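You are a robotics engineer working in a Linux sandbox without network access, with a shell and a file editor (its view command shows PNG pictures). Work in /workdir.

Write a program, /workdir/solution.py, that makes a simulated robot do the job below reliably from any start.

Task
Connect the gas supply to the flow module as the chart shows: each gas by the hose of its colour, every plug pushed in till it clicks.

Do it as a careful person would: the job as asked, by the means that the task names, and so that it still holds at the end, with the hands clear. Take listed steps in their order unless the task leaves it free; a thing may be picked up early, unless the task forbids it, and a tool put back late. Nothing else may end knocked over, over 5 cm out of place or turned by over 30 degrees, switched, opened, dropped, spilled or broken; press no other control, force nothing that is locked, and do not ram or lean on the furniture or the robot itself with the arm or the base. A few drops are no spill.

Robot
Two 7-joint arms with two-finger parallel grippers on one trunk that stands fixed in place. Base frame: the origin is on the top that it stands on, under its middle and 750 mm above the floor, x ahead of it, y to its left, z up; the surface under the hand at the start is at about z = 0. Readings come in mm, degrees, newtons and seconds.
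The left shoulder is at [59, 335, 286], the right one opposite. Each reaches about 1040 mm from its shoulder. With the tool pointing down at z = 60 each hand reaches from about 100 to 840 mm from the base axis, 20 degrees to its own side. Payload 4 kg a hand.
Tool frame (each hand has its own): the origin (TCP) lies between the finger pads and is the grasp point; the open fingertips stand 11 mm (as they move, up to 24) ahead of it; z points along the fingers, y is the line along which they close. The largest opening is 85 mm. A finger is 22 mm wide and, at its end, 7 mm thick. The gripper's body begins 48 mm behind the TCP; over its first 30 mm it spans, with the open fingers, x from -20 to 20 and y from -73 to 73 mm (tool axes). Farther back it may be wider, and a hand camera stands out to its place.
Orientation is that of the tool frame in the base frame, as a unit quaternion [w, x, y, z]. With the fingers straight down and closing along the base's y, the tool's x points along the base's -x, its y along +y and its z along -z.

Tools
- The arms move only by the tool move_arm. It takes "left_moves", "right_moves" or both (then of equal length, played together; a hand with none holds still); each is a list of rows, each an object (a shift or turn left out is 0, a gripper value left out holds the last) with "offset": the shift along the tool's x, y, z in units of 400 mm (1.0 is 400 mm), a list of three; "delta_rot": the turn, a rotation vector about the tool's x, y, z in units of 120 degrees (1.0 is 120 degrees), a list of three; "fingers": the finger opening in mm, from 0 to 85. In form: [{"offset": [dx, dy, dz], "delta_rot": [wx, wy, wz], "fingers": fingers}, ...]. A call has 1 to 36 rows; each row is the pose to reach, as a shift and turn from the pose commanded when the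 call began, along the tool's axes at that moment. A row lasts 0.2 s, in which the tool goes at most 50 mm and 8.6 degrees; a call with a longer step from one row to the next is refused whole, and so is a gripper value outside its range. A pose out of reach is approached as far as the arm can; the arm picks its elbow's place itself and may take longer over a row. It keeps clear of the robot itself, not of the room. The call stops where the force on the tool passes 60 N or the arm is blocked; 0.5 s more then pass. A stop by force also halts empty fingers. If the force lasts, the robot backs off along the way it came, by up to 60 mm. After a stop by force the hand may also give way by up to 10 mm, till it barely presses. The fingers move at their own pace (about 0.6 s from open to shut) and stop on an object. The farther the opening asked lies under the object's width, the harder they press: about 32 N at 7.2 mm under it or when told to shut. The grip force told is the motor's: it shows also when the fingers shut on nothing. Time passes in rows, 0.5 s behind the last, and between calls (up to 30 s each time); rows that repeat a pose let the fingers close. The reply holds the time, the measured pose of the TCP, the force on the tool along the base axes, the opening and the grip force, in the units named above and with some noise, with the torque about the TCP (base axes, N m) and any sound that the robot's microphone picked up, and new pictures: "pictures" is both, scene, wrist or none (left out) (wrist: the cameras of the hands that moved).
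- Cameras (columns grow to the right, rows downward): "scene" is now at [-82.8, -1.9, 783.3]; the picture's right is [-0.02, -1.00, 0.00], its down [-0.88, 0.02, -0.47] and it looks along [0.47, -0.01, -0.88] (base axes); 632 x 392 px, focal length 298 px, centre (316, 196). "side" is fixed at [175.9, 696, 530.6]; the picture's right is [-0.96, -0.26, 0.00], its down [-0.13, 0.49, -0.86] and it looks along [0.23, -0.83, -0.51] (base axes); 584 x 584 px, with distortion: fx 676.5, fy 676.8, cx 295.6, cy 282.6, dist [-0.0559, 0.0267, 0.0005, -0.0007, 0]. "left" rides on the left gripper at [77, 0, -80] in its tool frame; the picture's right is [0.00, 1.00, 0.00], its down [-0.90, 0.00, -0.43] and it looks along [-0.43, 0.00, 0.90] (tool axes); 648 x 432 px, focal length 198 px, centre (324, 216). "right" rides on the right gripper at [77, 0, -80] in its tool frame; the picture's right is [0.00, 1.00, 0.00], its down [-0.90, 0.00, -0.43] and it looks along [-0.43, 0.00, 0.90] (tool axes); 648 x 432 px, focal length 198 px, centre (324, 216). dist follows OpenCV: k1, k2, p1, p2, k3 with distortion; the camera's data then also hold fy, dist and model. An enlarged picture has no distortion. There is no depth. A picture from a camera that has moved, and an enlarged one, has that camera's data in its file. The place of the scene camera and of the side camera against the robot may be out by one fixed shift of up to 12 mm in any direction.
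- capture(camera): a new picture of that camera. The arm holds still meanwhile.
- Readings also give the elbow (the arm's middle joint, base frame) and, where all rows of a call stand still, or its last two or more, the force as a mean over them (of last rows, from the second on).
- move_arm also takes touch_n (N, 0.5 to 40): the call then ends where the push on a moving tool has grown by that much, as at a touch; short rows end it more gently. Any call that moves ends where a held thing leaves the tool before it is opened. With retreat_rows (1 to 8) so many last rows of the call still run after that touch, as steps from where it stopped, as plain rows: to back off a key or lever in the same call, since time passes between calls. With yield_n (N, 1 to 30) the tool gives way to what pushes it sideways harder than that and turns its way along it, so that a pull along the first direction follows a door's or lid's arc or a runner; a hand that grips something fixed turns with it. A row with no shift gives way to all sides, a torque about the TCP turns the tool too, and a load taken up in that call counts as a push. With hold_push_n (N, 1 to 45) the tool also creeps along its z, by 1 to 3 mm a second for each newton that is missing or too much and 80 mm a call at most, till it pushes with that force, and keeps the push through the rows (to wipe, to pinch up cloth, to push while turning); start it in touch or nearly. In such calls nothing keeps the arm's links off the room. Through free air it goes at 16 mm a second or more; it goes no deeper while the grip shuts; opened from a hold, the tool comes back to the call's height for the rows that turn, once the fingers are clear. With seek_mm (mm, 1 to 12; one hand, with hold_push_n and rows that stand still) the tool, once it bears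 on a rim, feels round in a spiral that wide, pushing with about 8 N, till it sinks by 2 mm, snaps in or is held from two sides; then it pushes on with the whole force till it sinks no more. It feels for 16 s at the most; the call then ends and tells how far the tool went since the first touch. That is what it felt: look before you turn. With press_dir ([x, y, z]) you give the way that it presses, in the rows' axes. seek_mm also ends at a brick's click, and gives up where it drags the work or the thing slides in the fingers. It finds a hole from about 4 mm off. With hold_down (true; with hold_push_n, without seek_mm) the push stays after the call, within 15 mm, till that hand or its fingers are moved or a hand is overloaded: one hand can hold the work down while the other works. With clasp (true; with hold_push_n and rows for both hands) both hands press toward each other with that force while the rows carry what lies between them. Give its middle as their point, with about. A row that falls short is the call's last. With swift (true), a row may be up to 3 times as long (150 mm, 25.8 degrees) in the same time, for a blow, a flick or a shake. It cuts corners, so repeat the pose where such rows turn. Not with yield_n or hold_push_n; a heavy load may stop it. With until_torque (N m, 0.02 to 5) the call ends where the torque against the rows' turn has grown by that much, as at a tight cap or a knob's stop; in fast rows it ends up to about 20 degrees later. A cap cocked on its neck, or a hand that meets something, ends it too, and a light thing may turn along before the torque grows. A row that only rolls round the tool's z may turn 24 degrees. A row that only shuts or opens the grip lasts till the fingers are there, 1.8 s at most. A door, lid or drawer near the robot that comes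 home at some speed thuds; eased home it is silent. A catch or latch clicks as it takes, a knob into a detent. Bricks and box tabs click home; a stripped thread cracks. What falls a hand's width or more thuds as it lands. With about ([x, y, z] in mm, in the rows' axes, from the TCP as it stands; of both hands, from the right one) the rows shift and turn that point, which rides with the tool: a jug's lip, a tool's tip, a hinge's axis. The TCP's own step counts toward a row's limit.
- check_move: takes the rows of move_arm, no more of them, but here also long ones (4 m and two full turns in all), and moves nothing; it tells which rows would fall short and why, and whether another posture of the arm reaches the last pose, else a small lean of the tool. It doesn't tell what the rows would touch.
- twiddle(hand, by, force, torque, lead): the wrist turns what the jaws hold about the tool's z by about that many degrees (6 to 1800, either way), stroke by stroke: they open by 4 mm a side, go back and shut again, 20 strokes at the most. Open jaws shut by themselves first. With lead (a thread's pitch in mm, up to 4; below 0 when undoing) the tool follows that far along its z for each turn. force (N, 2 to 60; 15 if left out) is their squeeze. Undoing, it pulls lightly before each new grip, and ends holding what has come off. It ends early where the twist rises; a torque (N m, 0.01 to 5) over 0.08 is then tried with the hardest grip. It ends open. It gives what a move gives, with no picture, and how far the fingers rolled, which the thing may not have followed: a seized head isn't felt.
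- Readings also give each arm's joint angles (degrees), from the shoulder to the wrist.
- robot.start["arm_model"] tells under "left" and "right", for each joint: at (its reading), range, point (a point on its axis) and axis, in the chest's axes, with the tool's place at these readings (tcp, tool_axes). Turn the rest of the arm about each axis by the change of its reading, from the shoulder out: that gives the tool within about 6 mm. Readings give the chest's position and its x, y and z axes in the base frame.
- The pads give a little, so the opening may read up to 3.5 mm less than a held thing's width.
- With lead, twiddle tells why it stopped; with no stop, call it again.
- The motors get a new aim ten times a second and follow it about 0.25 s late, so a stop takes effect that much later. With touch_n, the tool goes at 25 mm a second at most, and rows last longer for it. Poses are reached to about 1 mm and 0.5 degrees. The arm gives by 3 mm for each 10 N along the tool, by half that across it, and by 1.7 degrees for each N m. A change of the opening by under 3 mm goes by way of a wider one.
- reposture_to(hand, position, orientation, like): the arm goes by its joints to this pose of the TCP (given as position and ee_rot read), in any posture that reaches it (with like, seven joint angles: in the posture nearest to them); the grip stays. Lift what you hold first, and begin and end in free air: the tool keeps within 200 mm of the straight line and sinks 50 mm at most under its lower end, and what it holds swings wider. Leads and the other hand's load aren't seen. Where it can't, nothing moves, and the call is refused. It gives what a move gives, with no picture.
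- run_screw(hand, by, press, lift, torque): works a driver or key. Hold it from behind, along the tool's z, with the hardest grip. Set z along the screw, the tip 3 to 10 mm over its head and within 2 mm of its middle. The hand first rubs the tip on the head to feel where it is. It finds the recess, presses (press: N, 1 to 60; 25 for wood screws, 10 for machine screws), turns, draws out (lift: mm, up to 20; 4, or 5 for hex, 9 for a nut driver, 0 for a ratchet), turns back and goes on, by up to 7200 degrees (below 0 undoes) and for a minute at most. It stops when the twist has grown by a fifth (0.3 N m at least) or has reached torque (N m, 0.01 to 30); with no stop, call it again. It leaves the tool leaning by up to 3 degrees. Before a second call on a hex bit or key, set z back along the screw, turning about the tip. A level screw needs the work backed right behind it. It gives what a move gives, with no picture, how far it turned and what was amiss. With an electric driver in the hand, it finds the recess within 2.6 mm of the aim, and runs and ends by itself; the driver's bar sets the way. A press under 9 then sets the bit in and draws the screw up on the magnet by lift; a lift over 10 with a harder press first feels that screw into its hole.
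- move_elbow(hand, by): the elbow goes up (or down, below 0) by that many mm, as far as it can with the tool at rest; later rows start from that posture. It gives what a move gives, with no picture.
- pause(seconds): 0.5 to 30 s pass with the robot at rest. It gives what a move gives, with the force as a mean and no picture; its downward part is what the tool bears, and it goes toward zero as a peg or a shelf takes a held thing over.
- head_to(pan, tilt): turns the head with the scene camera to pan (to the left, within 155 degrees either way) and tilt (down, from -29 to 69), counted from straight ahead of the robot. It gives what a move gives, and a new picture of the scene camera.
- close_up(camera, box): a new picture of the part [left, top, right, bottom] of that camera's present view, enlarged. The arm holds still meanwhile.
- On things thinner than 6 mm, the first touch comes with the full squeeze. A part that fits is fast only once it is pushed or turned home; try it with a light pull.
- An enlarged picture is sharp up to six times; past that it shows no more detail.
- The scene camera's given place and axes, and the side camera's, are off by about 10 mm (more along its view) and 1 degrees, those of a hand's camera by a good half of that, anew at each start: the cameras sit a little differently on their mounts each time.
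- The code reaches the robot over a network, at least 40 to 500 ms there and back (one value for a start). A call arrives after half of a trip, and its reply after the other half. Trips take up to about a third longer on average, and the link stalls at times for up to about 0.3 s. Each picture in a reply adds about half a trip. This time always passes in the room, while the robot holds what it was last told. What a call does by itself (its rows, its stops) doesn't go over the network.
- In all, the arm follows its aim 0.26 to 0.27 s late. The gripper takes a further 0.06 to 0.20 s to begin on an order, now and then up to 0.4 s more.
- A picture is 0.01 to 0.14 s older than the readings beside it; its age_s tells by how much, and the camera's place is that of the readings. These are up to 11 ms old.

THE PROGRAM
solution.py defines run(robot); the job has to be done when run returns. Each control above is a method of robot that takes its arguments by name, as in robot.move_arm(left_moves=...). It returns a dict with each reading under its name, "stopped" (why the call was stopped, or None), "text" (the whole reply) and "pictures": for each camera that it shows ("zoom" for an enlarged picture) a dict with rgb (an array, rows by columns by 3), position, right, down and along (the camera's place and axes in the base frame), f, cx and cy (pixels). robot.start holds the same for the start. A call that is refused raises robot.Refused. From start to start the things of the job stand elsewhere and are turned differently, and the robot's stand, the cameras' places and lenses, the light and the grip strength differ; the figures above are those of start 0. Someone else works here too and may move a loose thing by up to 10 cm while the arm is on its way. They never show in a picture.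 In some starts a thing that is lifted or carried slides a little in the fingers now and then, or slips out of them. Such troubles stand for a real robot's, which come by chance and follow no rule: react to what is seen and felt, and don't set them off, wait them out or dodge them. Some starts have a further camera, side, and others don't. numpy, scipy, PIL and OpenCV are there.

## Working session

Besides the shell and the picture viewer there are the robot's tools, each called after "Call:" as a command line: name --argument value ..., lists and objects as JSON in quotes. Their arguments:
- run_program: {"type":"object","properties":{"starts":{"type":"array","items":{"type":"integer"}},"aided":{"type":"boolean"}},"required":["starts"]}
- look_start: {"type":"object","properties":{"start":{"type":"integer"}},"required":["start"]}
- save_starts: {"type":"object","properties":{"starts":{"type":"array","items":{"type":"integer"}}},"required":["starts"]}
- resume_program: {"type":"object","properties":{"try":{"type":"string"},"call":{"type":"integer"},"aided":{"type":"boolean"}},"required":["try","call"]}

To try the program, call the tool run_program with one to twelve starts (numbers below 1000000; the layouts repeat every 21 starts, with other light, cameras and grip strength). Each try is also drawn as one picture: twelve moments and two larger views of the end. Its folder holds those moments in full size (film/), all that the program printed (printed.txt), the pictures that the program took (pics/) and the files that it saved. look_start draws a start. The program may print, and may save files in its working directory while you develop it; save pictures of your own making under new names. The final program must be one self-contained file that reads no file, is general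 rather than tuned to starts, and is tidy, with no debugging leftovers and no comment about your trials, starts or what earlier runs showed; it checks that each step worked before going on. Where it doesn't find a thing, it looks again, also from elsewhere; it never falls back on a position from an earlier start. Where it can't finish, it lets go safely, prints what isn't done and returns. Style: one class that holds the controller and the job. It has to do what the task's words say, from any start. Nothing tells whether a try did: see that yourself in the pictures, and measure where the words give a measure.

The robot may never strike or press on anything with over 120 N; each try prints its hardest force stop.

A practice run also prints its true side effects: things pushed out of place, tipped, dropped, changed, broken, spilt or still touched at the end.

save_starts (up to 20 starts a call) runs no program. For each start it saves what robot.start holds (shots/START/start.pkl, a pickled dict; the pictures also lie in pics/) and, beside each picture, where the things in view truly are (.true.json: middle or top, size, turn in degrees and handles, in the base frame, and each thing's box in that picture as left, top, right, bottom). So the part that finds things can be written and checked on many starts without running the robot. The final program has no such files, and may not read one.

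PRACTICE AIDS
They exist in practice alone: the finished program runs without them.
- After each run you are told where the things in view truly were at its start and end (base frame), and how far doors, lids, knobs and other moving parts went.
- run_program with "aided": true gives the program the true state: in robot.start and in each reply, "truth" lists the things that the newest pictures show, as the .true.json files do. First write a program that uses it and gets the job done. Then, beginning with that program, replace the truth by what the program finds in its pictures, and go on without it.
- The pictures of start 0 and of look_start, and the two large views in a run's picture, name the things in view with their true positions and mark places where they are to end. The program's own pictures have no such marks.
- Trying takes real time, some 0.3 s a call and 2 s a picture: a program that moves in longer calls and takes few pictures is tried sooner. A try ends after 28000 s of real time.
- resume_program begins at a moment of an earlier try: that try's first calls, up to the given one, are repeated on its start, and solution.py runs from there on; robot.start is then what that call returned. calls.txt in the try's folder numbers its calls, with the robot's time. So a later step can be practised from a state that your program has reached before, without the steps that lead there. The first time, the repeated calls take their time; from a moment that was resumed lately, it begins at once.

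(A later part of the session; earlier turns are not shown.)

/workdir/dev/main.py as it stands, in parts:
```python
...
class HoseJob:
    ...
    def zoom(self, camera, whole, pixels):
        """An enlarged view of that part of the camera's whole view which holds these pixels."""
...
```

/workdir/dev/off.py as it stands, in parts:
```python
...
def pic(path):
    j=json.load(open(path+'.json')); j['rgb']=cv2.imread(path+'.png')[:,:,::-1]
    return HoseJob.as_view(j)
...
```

View /tmp/a.png

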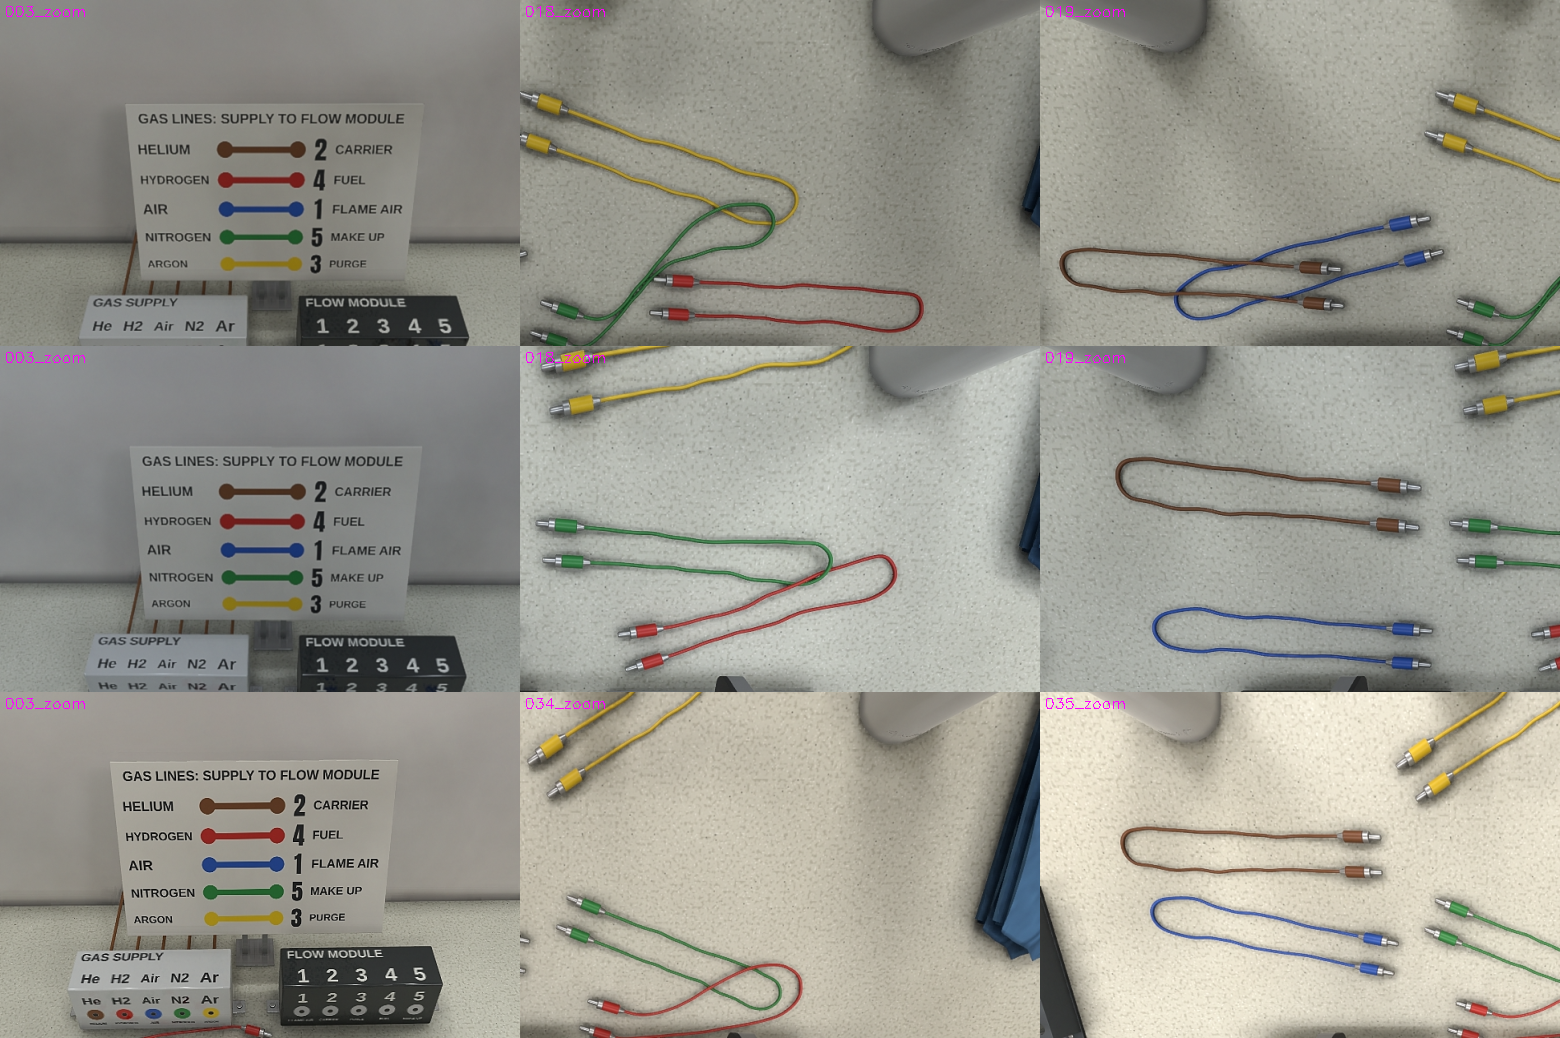

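```bash
cd /workdir && ls -la . dev runs && cat dev/main.py
```

```text
.:
total 44
drwxr-xr-x  7 agent agent  4096 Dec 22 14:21 .
drwxr-xr-x 22 root  root   4096 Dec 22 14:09 ..
drwxr-xr-x  2 agent agent  4096 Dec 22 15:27 dev
drwxr-xr-x  2 agent agent  4096 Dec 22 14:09 pics
drwxr-xr-x 12 agent agent  4096 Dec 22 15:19 runs
drwxr-xr-x 41 agent agent  4096 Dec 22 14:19 shots
-rw-r--r--  1 agent agent 15535 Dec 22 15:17 solution.py
drwxr-xr-x  3 agent agent  4096 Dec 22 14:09 start0

dev:
total 84
drwxr-xr-x 2 agent agent  4096 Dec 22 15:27 .
drwxr-xr-x 7 agent agent  4096 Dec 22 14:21 ..
-rw-r--r-- 1 agent agent  1692 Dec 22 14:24 base.py
-rw-r--r-- 1 agent agent   917 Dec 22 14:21 e1.py
-rw-r--r-- 1 agent agent  1808 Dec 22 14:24 e2.py
-rw-r--r-- 1 agent agent  2137 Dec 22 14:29 e3.py
-rw-r--r-- 1 agent agent   944 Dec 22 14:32 e4.py
-rw-r--r-- 1 agent agent   720 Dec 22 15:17 e5.py
-rw-r--r-- 1 agent agent   710 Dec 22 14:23 geo.py
-rw-r--r-- 1 agent agent 22922 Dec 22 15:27 main.py
-rw-r--r-- 1 agent agent   501 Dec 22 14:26 mont.py
-rw-r--r-- 1 agent agent   375 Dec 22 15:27 off.py
-rw-r--r-- 1 agent agent   471 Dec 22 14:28 t1.py
-rw-r--r-- 1 agent agent  2565 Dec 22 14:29 t2.py
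-rw-r--r-- 1 agent agent  1395 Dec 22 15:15 t3.py
-rw-r--r-- 1 agent agent  1987 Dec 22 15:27 t4.py

runs:
total 48
drwxr-xr-x 12 agent agent 4096 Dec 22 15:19 .
drwxr-xr-x  7 agent agent 4096 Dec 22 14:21 ..
drwxr-xr-x  4 agent agent 4096 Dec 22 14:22 003_start0
drwxr-xr-x  4 agent agent 4096 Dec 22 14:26 004_start0
drwxr-xr-x  4 agent agent 4096 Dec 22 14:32 005_start0
drwxr-xr-x  4 agent agent 4096 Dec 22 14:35 006_start0
drwxr-xr-x  4 agent agent 4096 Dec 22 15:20 007_start0
drwxr-xr-x  4 agent agent 4096 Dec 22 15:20 007_start11
drwxr-xr-x  4 agent agent 4096 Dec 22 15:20 007_start16
drwxr-xr-x  4 agent agent 4096 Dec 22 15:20 007_start19
drwxr-xr-x  4 agent agent 4096 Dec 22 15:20 007_start3
drwxr-xr-x  4 agent agent 4096 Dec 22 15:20 007_start7
"""Connect the gas supply to the flow module with the coloured hoses, as the chart shows.

Lengths are in mm and angles in degrees, in the robot's base frame. A tool pose is the array
[x, y, z, yaw, tilt, roll]. At zero angles the fingers point down and the hand's camera is on the
robot's side of them; tilt leans the fingertips forward, away from the camera.
"""
import itertools
from types import SimpleNamespace

import cv2
import numpy as np
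from scipy import ndimage
from scipy.optimize import least_squares, linear_sum_assignment, minimize
from scipy.spatial.transform import Rotation

HANDS = ('left', 'right')
PARKED = {'left': np.array([260., 560., 380., 50., 0., 0.]),
          'right': np.array([260., -560., 380., -50., 0., 0.])}

# Hue and saturation of the five colours, with the bench top taken as neutral.
COLOURS = {'brown': (19, .46), 'red': (0, .63), 'blue': (225, .65), 'green': (135, .5),
           'yellow': (48, .72)}

# The two boxes: a row of five ringed sockets on each front face.
SOCKET_HEIGHT, SOCKET_PITCH, RING_RADIUS = 40., 46., 13.
BOX_HEIGHT, CHART_SETBACK = 100., 80.

# A plug, measured along its axis from the middle of its coloured sleeve.
PLUG_RADIUS, HOSE_RADIUS = 7., 2.
HOSE_START, COLLAR_END, PIN_END = 19., 19., 33.

# The figures 1 to 5 in the chart's type: nine rows of ink, from 0 to 9.
DIGITS = None


def tool_axes(pose):
    """The tool's axes (as columns) for one pose or a stack of them."""
    angles = np.asarray(pose, float)[..., 3:] * [1, -1, 1]
    return Rotation.from_euler('ZYX', angles, degrees=True).as_matrix() * [-1, 1, -1]


def heading(yaw):
    """The level unit vector(s) that point along a yaw angle."""
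    yaw = np.radians(yaw)
    return np.stack([np.cos(yaw), np.sin(yaw), np.zeros_like(yaw)], -1)


def wrap(angle):
    return (angle + 180) % 360 - 180


def grid(*axes):
    """All combinations of the given values, one to a row."""
    return np.stack(np.meshgrid(*axes, indexing='ij'), -1).reshape(-1, len(axes)).astype(float)


def project(view, points):
    local = (np.asarray(points, float) - view.eye) @ view.axes
    return view.centre + view.f * local[..., :2] / np.maximum(local[..., 2:], 1e-3)


def lookup(image, pixels, outside=0.):
    """Interpolated values of an image at any array of pixel places."""
    flat = np.clip(pixels.reshape(-1, 2) - .5, -1e4, 1e4).astype(np.float32)
    count = len(flat)
    padded = np.resize(flat, (count // 512 + 1, 512, 2))
    values = cv2.remap(image, padded, None, cv2.INTER_LINEAR, borderValue=(outside,) * 4)
    return values.reshape((-1,) + image.shape[2:])[:count].reshape(pixels.shape[:-1] + image.shape[2:])


def sample(view, image, points, outside=0.):
    return lookup(image, project(view, points), outside)


def remounted(view, fix):
    """The view with its camera shifted by fix[:3] and turned by fix[3:], in the camera's axes."""
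    moved = SimpleNamespace(**vars(view))
    moved.eye = view.eye + view.axes @ fix[:3]
    moved.axes = view.axes @ Rotation.from_rotvec(fix[3:], degrees=True).as_matrix()
    return moved


def tints(image):
    """How much (0 to 1) each pixel of a white-balanced image shows of each of the colours."""
    hue, saturation, value = cv2.split(cv2.cvtColor(image.astype(np.float32), cv2.COLOR_RGB2HSV))
    off = np.stack([np.abs(wrap(hue - h)) for h, _ in COLOURS.values()])
    nearest = off.argmin(0)
    clear = np.clip((saturation * value - .03) / .04, 0, 1) * (off.min(0) < 30)
    return {colour: (np.clip((saturation / full - .3) / .4, 0, 1) * clear * (nearest == k)).astype(np.float32)
            for k, (colour, (_, full)) in enumerate(COLOURS.items())}


def socket_row(box):
    """The five sockets, from left to right, of a box given as [x, y, z, yaw] of the middle one."""
    return box[:3] + np.outer(2 - np.arange(5), SOCKET_PITCH * heading(box[3] + 90))


def find_boxes(view):
    """Both rows of ringed sockets in one view, as [supply, flow module]; None if they don't show."""
    xs, ys = np.arange(300., 640., 2.), np.arange(-520., 520., 2.)
    centres = grid(xs, ys, [SOCKET_HEIGHT])
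    turn = np.linspace(0, 2 * np.pi, 12, endpoint=False)
    spokes = np.stack([0 * turn, np.cos(turn), np.sin(turn)], -1)
    image = np.log(view.image + 12)
    ring, around = (sample(view, image, centres[:, None] + radius * spokes) for radius in (9, 16.5))
    step = ring - around
    mean_step = step.mean(1, keepdims=True)
    size = np.linalg.norm(mean_step, axis=2)
    weakest = np.sort((step * mean_step).sum(2) / (size + 1e-6), 1)[:, 1]
    mottle = np.linalg.norm(ring - ring.mean(1, keepdims=True), axis=2).mean(1)
    hole = (ring.mean(1) - sample(view, image, centres)).max(1)
    score = np.clip(np.minimum(weakest - mottle, 2 * hole), 0, .6).reshape(len(xs), len(ys))
    score = ndimage.maximum_filter(score, (2, 3)).astype(np.float32)
    rows = grid(xs, ys, [SOCKET_HEIGHT], np.arange(-24., 25., 2.))
    rows = rows[np.repeat(score.ravel() > .1, 25)]
    if not len(rows):
        return None
    places = rows[:, None, :2] + (2 - np.arange(5))[:, None] * SOCKET_PITCH * heading(rows[:, None, 3] + 90)[..., :2]
    each = lookup(score, ((places - [xs[0], ys[0]]) / 2 + .5)[..., ::-1])
    merit = each.mean(1) + np.sort(each, 1)[:, 1] - 1e-3 * np.abs(rows[:, 3])
    boxes = []
    for _ in range(2):
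        best = merit.argmax()
        if merit[best] < .3:
            return None
        boxes.append(rows[best])
        merit[np.linalg.norm(rows[:, :2] - rows[best, :2], axis=1) < 5 * SOCKET_PITCH] = 0
    return np.array(sorted(boxes, key=lambda box: -np.ptp(ring_colours(view, box), axis=1).mean()))


def ring_colours(view, box):
    """The colours of a box's five rings, each as a share of the ring's brightness."""
    spokes = grid([0], [-6.5, 6.5], [-6.5, 6.5])
    colours = np.median(sample(view, view.image, socket_row(box)[:, None] + spokes), 1)
    return colours / (colours.max(1, keepdims=True) + 1)


def ring_pixel(view, centre, yaw):
    """The exact pixel of a ring's middle, from its outer edge; None unless the whole ring shows."""
    turn = np.linspace(0, 2 * np.pi, 48, endpoint=False)
    across, up = heading(yaw + 90), np.array([0, 0, 1.])
    spokes = np.outer(np.cos(turn), across) + np.outer(np.sin(turn), up)
    terms = np.stack([np.cos(turn), np.sin(turn), turn * 0 + 1, np.cos(2 * turn), np.sin(2 * turn)], 1)
    for span in (6, 4, 2):
        radii = RING_RADIUS + np.arange(-span, span, .1)
        profiles = sample(view, view.image, centre + spokes[:, None] * radii[:, None], np.nan)
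        if np.isnan(profiles).any():
            return None
        slopes = np.linalg.norm(ndimage.gaussian_filter1d(profiles, 4, 1, order=1, mode='nearest'), axis=2)
        edge = radii[slopes.argmax(1)]
        weights = np.ones(len(turn))
        for _ in range(8):
            fit = np.linalg.lstsq(terms * weights[:, None], edge * weights, rcond=None)[0]
            misfit = edge - terms @ fit
            weights = 1 / np.hypot(1, misfit / .3)
        centre = centre + fit[0] * across + fit[1] * up
    whole = (np.abs(misfit) < .5).mean() > .9 and abs(fit[2] - RING_RADIUS) < .9
    return project(view, centre) if whole else None


def chart_bars(view):
    """The pixel boxes (left, top, width, height) of the chart's coloured bars; None unless all show."""
    image = cv2.GaussianBlur(view.image, (0, 0), 1)
    bars = {}
    for colour, tint in tints(image / np.median(image, (0, 1))).items():
        solid = cv2.morphologyEx((tint > .5).astype(np.uint8), cv2.MORPH_OPEN, np.ones((3, 3)))
        blobs = [blob for blob in cv2.connectedComponentsWithStats(solid)[2][1:]
                 if 2.5 < blob[2] / blob[3] < 8 and blob[4] > .4 * blob[2] * blob[3]]
        if not blobs:
            return None
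        bars[colour] = max(blobs, key=lambda blob: blob[4])[:4]
    boxes = np.array(list(bars.values()))
    stacked = max(np.ptp(boxes[:, 0]), np.ptp(boxes[:, 2])) < .4 * np.median(boxes[:, 2])
    return bars if stacked else None


def digit_beside(view, bar):
    """The dark figure right of a chart bar, as a 9 by 6 picture of its ink."""
    left, top, width, height = bar
    middle = top + height // 2
    patch = view.image[max(middle - width // 4, 0):middle + width // 4, left + width + 2:left + width * 7 // 5].mean(2)
    if patch.size < 50:
        return None
    ink = np.clip((np.percentile(patch, 80) - patch) / (np.percentile(patch, 80) - patch.min() + 1), 0, 1)
    blobs = cv2.connectedComponentsWithStats((ink > .5).astype(np.uint8))[2][1:]
    if not len(blobs):
        return None
    x, y, w, h, _ = max(blobs, key=lambda blob: blob[3])
    return cv2.resize(ink[y:y + h, x:x + w], (6, 9), interpolation=cv2.INTER_AREA)


def chart_numbers(view):
    """The flow module's inlet number for each colour as the chart gives it; None if it can't be read."""
    bars = chart_bars(view)
    figures = [digit_beside(view, bar) for bar in (bars or {}).values()]
    if not figures or any(figure is None for figure in figures):
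        return None
    shapes = [[int(ink) for ink in digit.replace(' ', '')] for digit in DIGITS]
    likeness = np.corrcoef([figure.ravel() for figure in figures], shapes)[:5, 5:]
    rows, numbers = linear_sum_assignment(-likeness)
    if likeness[rows, numbers].min() < .6:
        return None
    return {colour: int(number) + 1 for colour, number in zip(bars, numbers)}


def top_view(views, low, high, scale):
    """Views from one place merged into a map of the bench between two corners, scale mm to the pixel."""
    eye = views[0].eye
    xs, ys = (np.arange(high[k] - scale / 2, low[k], -scale) for k in (0, 1))
    points = grid(xs, ys, [PLUG_RADIUS]).reshape(len(xs), len(ys), 3)
    image = np.full(points.shape, np.nan, np.float32)
    for view in views:
        image = np.where(np.isnan(image), sample(view, view.image, points, np.nan), image)
    white = np.nanmedian(image, (0, 1))
    image = np.nan_to_num(image / white, nan=1.)
    light = np.log(image.mean(2) + .1)
    fine = light - cv2.GaussianBlur(light, (0, 0), 3 / scale)
    top = SimpleNamespace(image=image, white=white, eye=eye, scale=scale, points=points,
                          axes=np.array([[0., -1, 0], [-1, 0, 0], [0, 0, -1]]),
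                          f=(eye[2] - PLUG_RADIUS) / scale, centre=(np.array(high) - eye[:2])[::-1] / scale,
                          tint=tints(cv2.GaussianBlur(image, (0, 0), .6)),
                          glint=np.clip(cv2.GaussianBlur(np.abs(fine), (0, 0), 1.2 / scale) / .2, 0, 1))
    top.coloured = sum(top.tint.values())
    return top


def on_top(along, across, radius):
    """Points (along, across, up) on the upper side of a round part of the plug."""
    points = grid(along, across, [0])
    points[:, 2] = np.sqrt(np.maximum(radius ** 2 - points[:, 1] ** 2, 0))
    return points


def plug_likeness(top, colour, poses):
    """How well a level plug of this colour matches the map at each pose [x, y, z, yaw]."""
    ahead, beside = heading(poses[:, 3])[:, None], heading(poses[:, 3] + 90)[:, None]

    def values(image, part):
        points = poses[:, None, :3] + part[:, :1] * ahead + part[:, 1:2] * beside + part[:, 2:] * [0, 0, 1]
        return sample(top, image, points)

    tint = top.tint[colour]
    sleeve = on_top(np.linspace(-10, 10, 7), np.linspace(-5.8, 5.8, 5), PLUG_RADIUS)
    front = np.concatenate([on_top([13.5, 17], [-4.5, 0, 4.5], PLUG_RADIUS), on_top([23, 27, 31], [0], 3.5)])
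    back = np.concatenate([on_top([-14, -17], [0], 4), grid([-14.5], [-5.5, 5.5], [0])])
    own = values(tint, sleeve).mean(1)
    hidden = values(top.coloured, sleeve).mean(1) - own
    hose = values(tint, grid([-22, -25, -28], [-2.5, 0, 2.5], [0])).reshape(-1, 3, 3).max(2).mean(1)
    shine = values(top.glint, front) * (1 - values(top.coloured, front))
    return (own + .4 * hidden + .3 * hose + .4 * shine.mean(1)
            - .6 * values(tint, grid(np.linspace(-10, 10, 5), [-9.5, 9.5], [0])).mean(1)
            - .6 * values(tint, front).mean(1) - .3 * values(tint, back).mean(1))


def fit_plug(top, colour, place):
    """The plug of this colour that best explains the map near a place, with its sleeve's middle as centre."""
    poses = grid([-5, 0, 5], [-5, 0, 5], [0], np.arange(0, 360, 15)) + [*place, 0]
    likeness = plug_likeness(top, colour, poses)
    first = poses[likeness.argmax()]
    turned = np.abs(wrap(poses[:, 3] - first[3])) > 90
    fits = []
    for pose in (first, poses[turned][likeness[turned].argmax()]):
        for shift, turn in ((2, 6), (1, 3), (.4, 1.2)):
            steps = np.arange(-2, 3)
            near = pose + grid(shift * steps, shift * steps, [0], turn * steps)
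            values = plug_likeness(top, colour, near)
            pose = near[values.argmax()]
        fits.append((values.max(), pose))
    (score, pose), (other, _) = sorted(fits, key=lambda fit: -fit[0])
    return SimpleNamespace(colour=colour, centre=pose[:3], yaw=wrap(pose[3]), score=score, margin=score - other)


def find_plugs(top, colour, seated):
    """The plugs of one colour that lie on the bench, best match first; seated ones are left out."""
    mass = cv2.GaussianBlur(top.tint[colour], (0, 0), 4.5 / top.scale)
    peaks = (mass == ndimage.maximum_filter(mass, int(12 / top.scale))) & (mass > .42)
    plugs = []
    for place in top.points[peaks][np.argsort(-mass[peaks])][:8]:
        known = [plug.centre for plug in plugs] + list(seated)
        if any(np.linalg.norm(project(top, place) - project(top, other)) * top.scale < 13 for other in known):
            continue
        plug = fit_plug(top, colour, place)
        if plug.score > .8 and all(np.linalg.norm(plug.centre - other.centre) > 12 for other in plugs):
            plugs.append(plug)
    return sorted(plugs, key=lambda plug: -plug.score)


def trace_hose(top, plug, steps=60):
    """Points [x, y, z, yaw] every 5 mm along a plug's hose, from the plug on, as far as it shows."""
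    tint = cv2.GaussianBlur(top.tint[plug.colour], (0, 0), 1.2 / top.scale)
    evidence = np.maximum(tint, .4 * top.coloured)
    start = plug.centre - HOSE_START * heading(plug.yaw)
    paths, merit = np.array([[[*start, plug.yaw + 180]]]), np.zeros(1)
    bends = np.arange(-27., 28., 4.5)
    for k in range(steps):
        ends = np.repeat(paths[:, -1], len(bends), 0)
        ends[:, 3] += np.tile(bends, len(paths))
        ends[:, :3] += 5 * heading(ends[:, 3])
        ends[:, 2] = max(HOSE_RADIUS, PLUG_RADIUS - .5 * k)
        gain = np.repeat(merit, len(bends)) + sample(top, evidence, ends[:, :3]) - np.tile(bends / 45, len(paths)) ** 2
        order = np.argsort(-gain)
        distinct = np.unique(np.round(ends[order] / [1.5, 1.5, 1, 9]), axis=0, return_index=True)[1]
        keep = order[np.sort(distinct)[:40]]
        paths, merit = np.concatenate([paths[keep // len(bends)], ends[keep, None]], 1), gain[keep]
    hose = paths[0]
    lost = np.flatnonzero(np.convolve(sample(top, evidence, hose[:, :3]), np.ones(3) / 3, 'valid') < .2)
    return hose[:max(lost[0], 1)] if len(lost) else hose


class HoseJob:
    """The controller of both arms and the job that they do."""

    def __init__(self, robot):
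        self.robot = robot
        self.reading = robot.start
        self.aim = {hand: self.measured(hand, 0.) for hand in HANDS}
        self.hand = None
        self.lens = {}
        for hand in HANDS:
            view, axes = self.as_view(robot.start['pictures'][hand]), tool_axes(self.aim[hand])
            view.eye, view.axes = (view.eye - self.aim[hand][:3]) @ axes, axes.T @ view.axes
            self.lens[hand] = view
        self.fix = {hand: np.zeros(6) for hand in HANDS}
        self.boxes_seen_by = {}

    # ---- Motion

    def measured(self, hand, near_yaw):
        """The hand's pose as last read, its yaw counted from the nearest full turn."""
        w, x, y, z = self.reading[hand + '_ee_rot']
        axes = Rotation.from_quat([x, y, z, w]).as_matrix()
        yaw, pitch, roll = Rotation.from_matrix(axes * [-1, 1, -1]).as_euler('ZYX', degrees=True)
        return np.array([*self.reading[hand + '_position'], near_yaw + wrap(yaw - near_yaw), -pitch, roll])

    def rows(self, hand, path):
        """A list of poses as rows of move_arm."""
        start = self.aim[hand]
        axes = tool_axes(start)
        return [{'offset': ((pose[:3] - start[:3]) @ axes / 400).tolist(),
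                 'delta_rot': (Rotation.from_matrix(axes.T @ tool_axes(pose)).as_rotvec(degrees=True) / 120).tolist()}
                for pose in path]

    def path(self, hand, goals, step, turn=8.):
        """Poses from the hand's aim through the goals, at most step mm and turn degrees apart."""
        path = [self.aim[hand]]
        for goal in goals:
            start, change = path[-1], goal - path[-1]
            count = int(max(np.linalg.norm(change[:3]) / step, np.linalg.norm(change[3:]) / turn)) + 1
            path += [start + change * k / count for k in range(1, count + 1)]
        return path[1:]

    def play(self, paths, fingers=None, rest=2, **options):
        """Run the hands' paths together and let them settle. True if nothing stopped them."""
        count = max(map(len, paths.values())) + rest
        paths = {hand: path + path[-1:] * (count - len(path)) for hand, path in paths.items()}
        for first in range(0, count, 36):
            moves = {hand + '_moves': self.rows(hand, path[first:first + 36]) for hand, path in paths.items()}
            if fingers is not None:
                moves[self.hand + '_moves'][0]['fingers'] = fingers
            self.reading = self.robot.move_arm(**moves, **options)
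            for hand, path in paths.items():
                self.aim[hand] = path[first:first + 36][-1]
            if self.reading['stopped']:
                break
        arrived = not self.reading['stopped']
        for hand in paths:
            at = self.measured(hand, self.aim[hand][3])
            if not arrived or np.abs(at - self.aim[hand]).max() > 6:
                self.aim[hand], arrived = at, False
        return arrived

    def move(self, *goals, step=45., **options):
        """Move the working hand through the goals."""
        return self.play({self.hand: self.path(self.hand, goals, step)}, **options)

    def bring(self, hand, *goals, **options):
        """Make this the working hand and move it through the goals, while the other one parks."""
        paths = {hand: self.path(hand, goals, 45.)}
        if self.hand not in (hand, None):
            paths[self.hand] = self.path(self.hand, [PARKED[self.hand]], 48.)
        self.hand = hand
        return self.play(paths, **options)

    def park_both(self):
        self.play({hand: self.path(hand, [PARKED[hand]], 45.) for hand in HANDS})
        self.hand = None

    # ---- Pictures

    @staticmethod
    def as_view(picture):
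        return SimpleNamespace(image=picture['rgb'].astype(np.float32), eye=np.array(picture['position'], float),
                               axes=np.stack([picture['right'], picture['down'], picture['along']], 1),
                               f=picture['f'], centre=np.array([picture['cx'], picture['cy']]))

    def zoom(self, camera, whole, pixels):
        """An enlarged view of that part of the camera's whole view which holds these pixels."""
        size = np.array(whole.image.shape[1::-1])
        pixels = np.clip(pixels, 0, size)
        half = np.maximum(np.ptp(pixels, axis=0) / size, 1 / 6).max() * size / 2
        middle = np.clip((pixels.min(0) + pixels.max(0)) / 2, half, size - half)
        box = [int(round(edge)) for edge in (*(middle - half), *(middle + half))]
        return self.as_view(self.robot.close_up(camera=camera, box=box)['pictures']['zoom'])

    def raw_look(self, points):
        """The working hand's enlarged view of these points, with the camera where it is said to be."""
        pose, whole = self.aim[self.hand], SimpleNamespace(**vars(self.lens[self.hand]))
        whole.eye, whole.axes = pose[:3] + tool_axes(pose) @ whole.eye, tool_axes(pose) @ whole.axes
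        return self.zoom(self.hand, whole, project(remounted(whole, self.fix[self.hand]), points))

    def look(self, points):
        return remounted(self.raw_look(points), self.fix[self.hand])

    # ---- The sockets

    @property
    def boxes(self):
        return self.boxes_seen_by[self.hand]

    def calibrate(self, hand):
        """Find the sockets with this hand's camera, and from several views its true mounting too."""
        for x, y, z, tilt in ((330, 0, 200, 28), (300, 30, 240, 32), (360, -30, 260, 20), (250, 0, 200, 28)):
            self.bring(hand, np.array([x, y, z, 0., tilt, 0.]), fingers=85, rest=3)
            wide = self.raw_look(grid([x + 60, x + 200], [y - 380, y + 380], [SOCKET_HEIGHT]))
            boxes = find_boxes(wide)
            if boxes is not None:
                break
        else:
            return False
        views = [wide]
        order = (0, 1) if hand == 'right' else (1, 0)
        for index, turn in zip(np.repeat(order, 2), (0, 40, -40, 0) if hand == 'right' else (0, -40, 40, 0)):
            box = boxes[index]
            stand = box[:3] - 50 * heading(box[3]) - 30 * heading(box[3] + turn) + [0, 0, 100]
            self.move(np.array([*stand, box[3] + turn, 12., 0.]), rest=3)
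            views.append(self.raw_look((socket_row(box)[:, None] + grid([0], [-24, 24], [-24, 24])).reshape(-1, 3)))
        self.fix[hand], self.boxes_seen_by[hand], error = adjust(views, boxes)
        return error < .3


def adjust(views, boxes):
    """The camera's mounting error and the boxes' places that agree best with the rings in the views."""
    guess = np.concatenate([np.zeros(6), boxes.ravel()])

    def sockets(values):
        return np.concatenate([socket_row(box) for box in values[6:].reshape(2, 4)])

    def misfit(values, sightings):
        places = sockets(values)
        errors = [(project(remounted(view, values[:6]), places[found]) - pixels).ravel() * 200 / view.f
                  for view, found, pixels in sightings]
        leash = np.concatenate([values[:3] / 8, values[3:6], values[[8, 12]] - SOCKET_HEIGHT])
        return np.concatenate(errors + [.1 * leash])

    for _ in range(3):
        sightings = []
        for view in views:
            seen = remounted(view, guess[:6])
            pixels = [ring_pixel(seen, place, guess[9 + 4 * (k // 5)]) for k, place in enumerate(sockets(guess))]
            found = [k for k, pixel in enumerate(pixels) if pixel is not None]
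            if found:
                sightings.append((view, found, np.array([pixels[k] for k in found])))
        if not sightings:
            break
        fit = least_squares(misfit, guess, args=(sightings,), loss='soft_l1', f_scale=.3)
        guess = fit.x
    enough = sum(len(found) > 1 for _, found, _ in sightings) >= 4
    return guess[:6], guess[6:].reshape(2, 4), np.sqrt(np.mean(fit.fun ** 2)) if enough else np.inf
```

```bash
cd /workdir && cat dev/t4.py dev/off.py dev/mont.py dev/e5.py; ls runs/007_start0 runs/007_start0/pics
```

```text
from off import *
F={}
for s in (0,3,7,11,16,19):
    v=pic(f'/workdir/runs/007_start{s}/pics/003_zoom'); b=chart_bars(v)
    for c,n in zip(COLOURS,(2,4,1,5,3)): F.setdefault(n,[]).append(digit_beside(v,b[c]))
T=[np.mean(F[n],0) for n in range(1,6)]
D=[' '.join(''.join(str(int(min(9,x/t.max()*9.99))) for x in r) for r in t) for t in T]
print(D); main.DIGITS=D
print(np.round(np.corrcoef([t.ravel() for t in T]),2).tolist())
for s in (0,3,7,11,16,19): print(chart_numbers(pic(f'/workdir/runs/007_start{s}/pics/003_zoom')))
s=open('/workdir/dev/main.py').read()
open('/workdir/dev/main.py','w').write(s.replace("DIGITS = None","DIGITS = ("+",\n          ".join(repr(d) for d in D)+")"))
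ims=[]
for s in (0,3,7,11,16,19):
    d=f'/workdir/runs/007_start{s}/'; L=open(d+'printed.txt').read().split('\n')
    a=np.array(re.findall(r'-?\d+\.\d*',L[1]),float); fix=a[:6]; face=a[6]
    import glob
    z=sorted(glob.glob(d+'pics/*zoom.png'))
    vs=[remounted(pic(p[:-4]),fix) for p in z[6:8]]
    t=time.time(); top=top_view(vs,(40,-500),(face-2,500),1.)
    truth=[t['centre'] for c in ('scene','side') for t in json.load(open(f'/workdir/shots/{s}/pics/000_{c}.true.json'))['things'] if 'plug' in t['name']]
    im=np.clip(top.image[:,:,::-1]*150,0,255).astype(np.uint8).copy(); out=[]
    for c in COLOURS:
        for p in find_plugs(top,c,[]):
            mid=p.centre+7*heading(p.yaw); e=(np.array(truth)-mid); e=e[np.linalg.norm(e,axis=1).argmin()]
            out.append(f'{c[:3]} {p.score:.2f}/{p.margin:.2f} {e[0]:.0f},{e[1]:.0f}')
            cv2.arrowedLine(im,project(top,p.centre).astype(int),project(top,p.centre+33*heading(p.yaw)).astype(int),(255,0,255),1,tipLength=.3)
            for q in project(top,trace_hose(top,p)[:,:3]).astype(int): cv2.circle(im,q,1,(255,255,255),-1)
    print(s,round(time.time()-t,2),' | '.join(out)); ims.append(cv2.resize(im,(800,330),interpolation=cv2.INTER_AREA))
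cv2.imwrite('/tmp/a.png',np.vstack([np.hstack(ims[i:i+2]) for i in (0,2,4)]))
import sys,json,re,time; sys.path.insert(0,'/workdir/dev')
from main import *
import main
np.set_printoptions(precision=1,suppress=True,linewidth=200)
def pic(path):
    j=json.load(open(path+'.json')); j['rgb']=cv2.imread(path+'.png')[:,:,::-1]
    return HoseJob.as_view(j)
BGR={'brown':(20,70,140),'red':(0,0,255),'blue':(255,60,0),'green':(0,170,0),'yellow':(0,220,255)}
import sys,cv2,numpy as np
out,cols,w=sys.argv[1],int(sys.argv[2]),int(sys.argv[3])
ims=[]
for n in sys.argv[4:]:
    im=cv2.imread(n if n.endswith('.png') else n+'.png'); im=cv2.resize(im,(w,w*2//3),interpolation=cv2.INTER_AREA)
    cv2.putText(im,n.split('/')[-1][:-4] if n.endswith('.png') else n.split('/')[-1],(4,16),0,0.5,(255,0,255),1); ims.append(im)
while len(ims)%cols: ims.append(np.zeros_like(ims[0]))
cv2.imwrite(out,np.vstack([np.hstack(ims[i:i+cols]) for i in range(0,len(ims),cols)]))
def run(robot):
    import time
    np.set_printoptions(precision=2,suppress=True,linewidth=200)
    j=HoseJob(robot)
    j.park_both()
    print(j.reading['left_joint angles'],j.reading['right_joint angles'])
    whole=j.as_view(robot.head_to(pan=0,tilt=42)['pictures']['scene'])
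    j.zoom('scene',whole,project(whole,grid([480,640],[-300,300],[90,440])))
    for h in HANDS:
        t=time.process_time()
        print(h,j.calibrate(h),j.fix[h],j.boxes.ravel(),time.process_time()-t)
        face=j.boxes[:,0].mean()
        j.move(np.array([face-130,0,325,0,-12,0.]))
        print(j.reading[h+'_joint angles'],j.reading[h+'_position'])
        for s in (1,-1):
            j.look(grid([60,face],[-30*s,420*s],[0]))
runs/007_start0:
calls.txt
film
film.png
pics
printed.txt
solution.py

runs/007_start0/pics:
000_left.json
000_left.png
000_right.json
000_right.png
000_scene.json
000_scene.png
000_side.json
000_side.png
002_scene.json
002_scene.png
003_zoom.json
003_zoom.png
005_zoom.json
005_zoom.png
008_zoom.json
008_zoom.png
010_zoom.json
010_zoom.png
013_zoom.json
013_zoom.png
015_zoom.json
015_zoom.png
018_zoom.json
018_zoom.png
019_zoom.json
019_zoom.png
022_zoom.json
022_zoom.png
024_zoom.json
024_zoom.png
027_zoom.json
027_zoom.png
029_zoom.json
029_zoom.png
032_zoom.json
032_zoom.png
034_zoom.json
034_zoom.png
035_zoom.json
035_zoom.png
```

```bash
cd /workdir/dev && python - <<'E'
s=open('t4.py').read()
s=s.replace("from off import *","from off import *\nimport glob\nZ=lambda s: sorted(glob.glob(f'/workdir/runs/007_start{s}/pics/*zoom.png'))[0][:-4]")
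s=s.replace("pic(f'/workdir/runs/007_start{s}/pics/003_zoom')","pic(Z(s))")
open('t4.py','w').write(s)
E
python t4.py
```

```text
['014999 899998 538998 018997 018997 029997 039996 039995 049994', '069982 598798 795399 452597 002992 029930 299300 899774 999995', '169983 698799 563299 004996 004994 341598 992598 997895 389950', '007997 019997 059796 087695 394695 791794 998998 666997 000892', '499998 598665 596430 699996 463498 331498 993597 997895 389960']
[[1.0, 0.33, 0.43, 0.34, 0.06], [0.33, 1.0, 0.45, -0.01, 0.08], [0.43, 0.45, 1.0, 0.31, 0.52], [0.34, -0.01, 0.31, 1.0, 0.25], [0.06, 0.08, 0.52, 0.25, 1.0]]
{'brown': 2, 'red': 4, 'blue': 1, 'green': 5, 'yellow': 3}
{'brown': 2, 'red': 4, 'blue': 1, 'green': 5, 'yellow': 3}
{'brown': 2, 'red': 4, 'blue': 1, 'green': 5, 'yellow': 3}
{'brown': 2, 'red': 4, 'blue': 1, 'green': 5, 'yellow': 3}
{'brown': 2, 'red': 4, 'blue': 1, 'green': 5, 'yellow': 3}
{'brown': 2, 'red': 4, 'blue': 1, 'green': 5, 'yellow': 3}
0 0.94 bro 1.64/0.50 0,-1 | bro 1.63/0.50 1,-1 | red 1.67/0.54 -0,-1 | red 1.65/0.51 -0,-2 | blu 1.66/0.51 1,-2 | blu 1.66/0.52 -0,-2 | blu 0.84/0.06 83,-373 | gre 1.67/0.44 0,-2 | gre 1.66/0.44 0,-1 | gre 0.89/0.14 -4,32 | gre 0.84/0.11 1,57 | yel 1.66/0.42 -0,-1 | yel 1.65/0.43 -0,-2
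3 0.7 bro 1.54/0.51 0,2 | bro 1.52/0.50 1,2 | red 1.61/0.43 1,2 | red 1.61/0.45 1,2 | gre 1.65/0.49 1,2 | gre 1.57/0.42 2,2 | yel 1.62/0.44 0,2 | yel 1.60/0.41 -0,2
7 0.7 bro 1.61/0.54 0,-0 | bro 1.60/0.53 -0,-0 | red 1.64/0.46 1,0 | red 1.63/0.45 -0,-0 | gre 1.61/0.36 -2,-1 | gre 1.60/0.37 -1,-0 | yel 1.63/0.38 -0,1 | yel 1.60/0.46 -3,-0
11 0.72 bro 1.58/0.46 1,1 | bro 1.56/0.47 2,0 | red 1.64/0.48 1,1 | red 1.63/0.49 2,2 | blu 1.64/0.53 2,0 | blu 1.47/0.57 2,-0 | gre 1.62/0.45 2,1 | gre 1.59/0.39 2,1 | yel 1.62/0.51 1,2 | yel 1.60/0.43 0,2
16 0.62 bro 1.64/0.45 -1,1 | bro 1.62/0.45 -1,2 | red 1.67/0.48 0,2 | red 1.64/0.43 1,3 | blu 1.69/0.49 -1,1 | blu 1.68/0.48 -0,1 | blu 0.83/0.03 97,-407 | gre 1.64/0.46 0,1 | gre 1.64/0.45 -0,1 | yel 1.60/0.39 -1,1 | yel 1.59/0.38 39,9
19 0.61 bro 1.63/0.52 -0,1 | bro 1.63/0.49 -0,1 | red 1.68/0.51 0,1 | red 1.60/0.44 1,1 | gre 1.66/0.47 1,1 | gre 1.66/0.47 -0,1 | yel 1.61/0.47 0,1 | yel 1.59/0.47 -0,1
```

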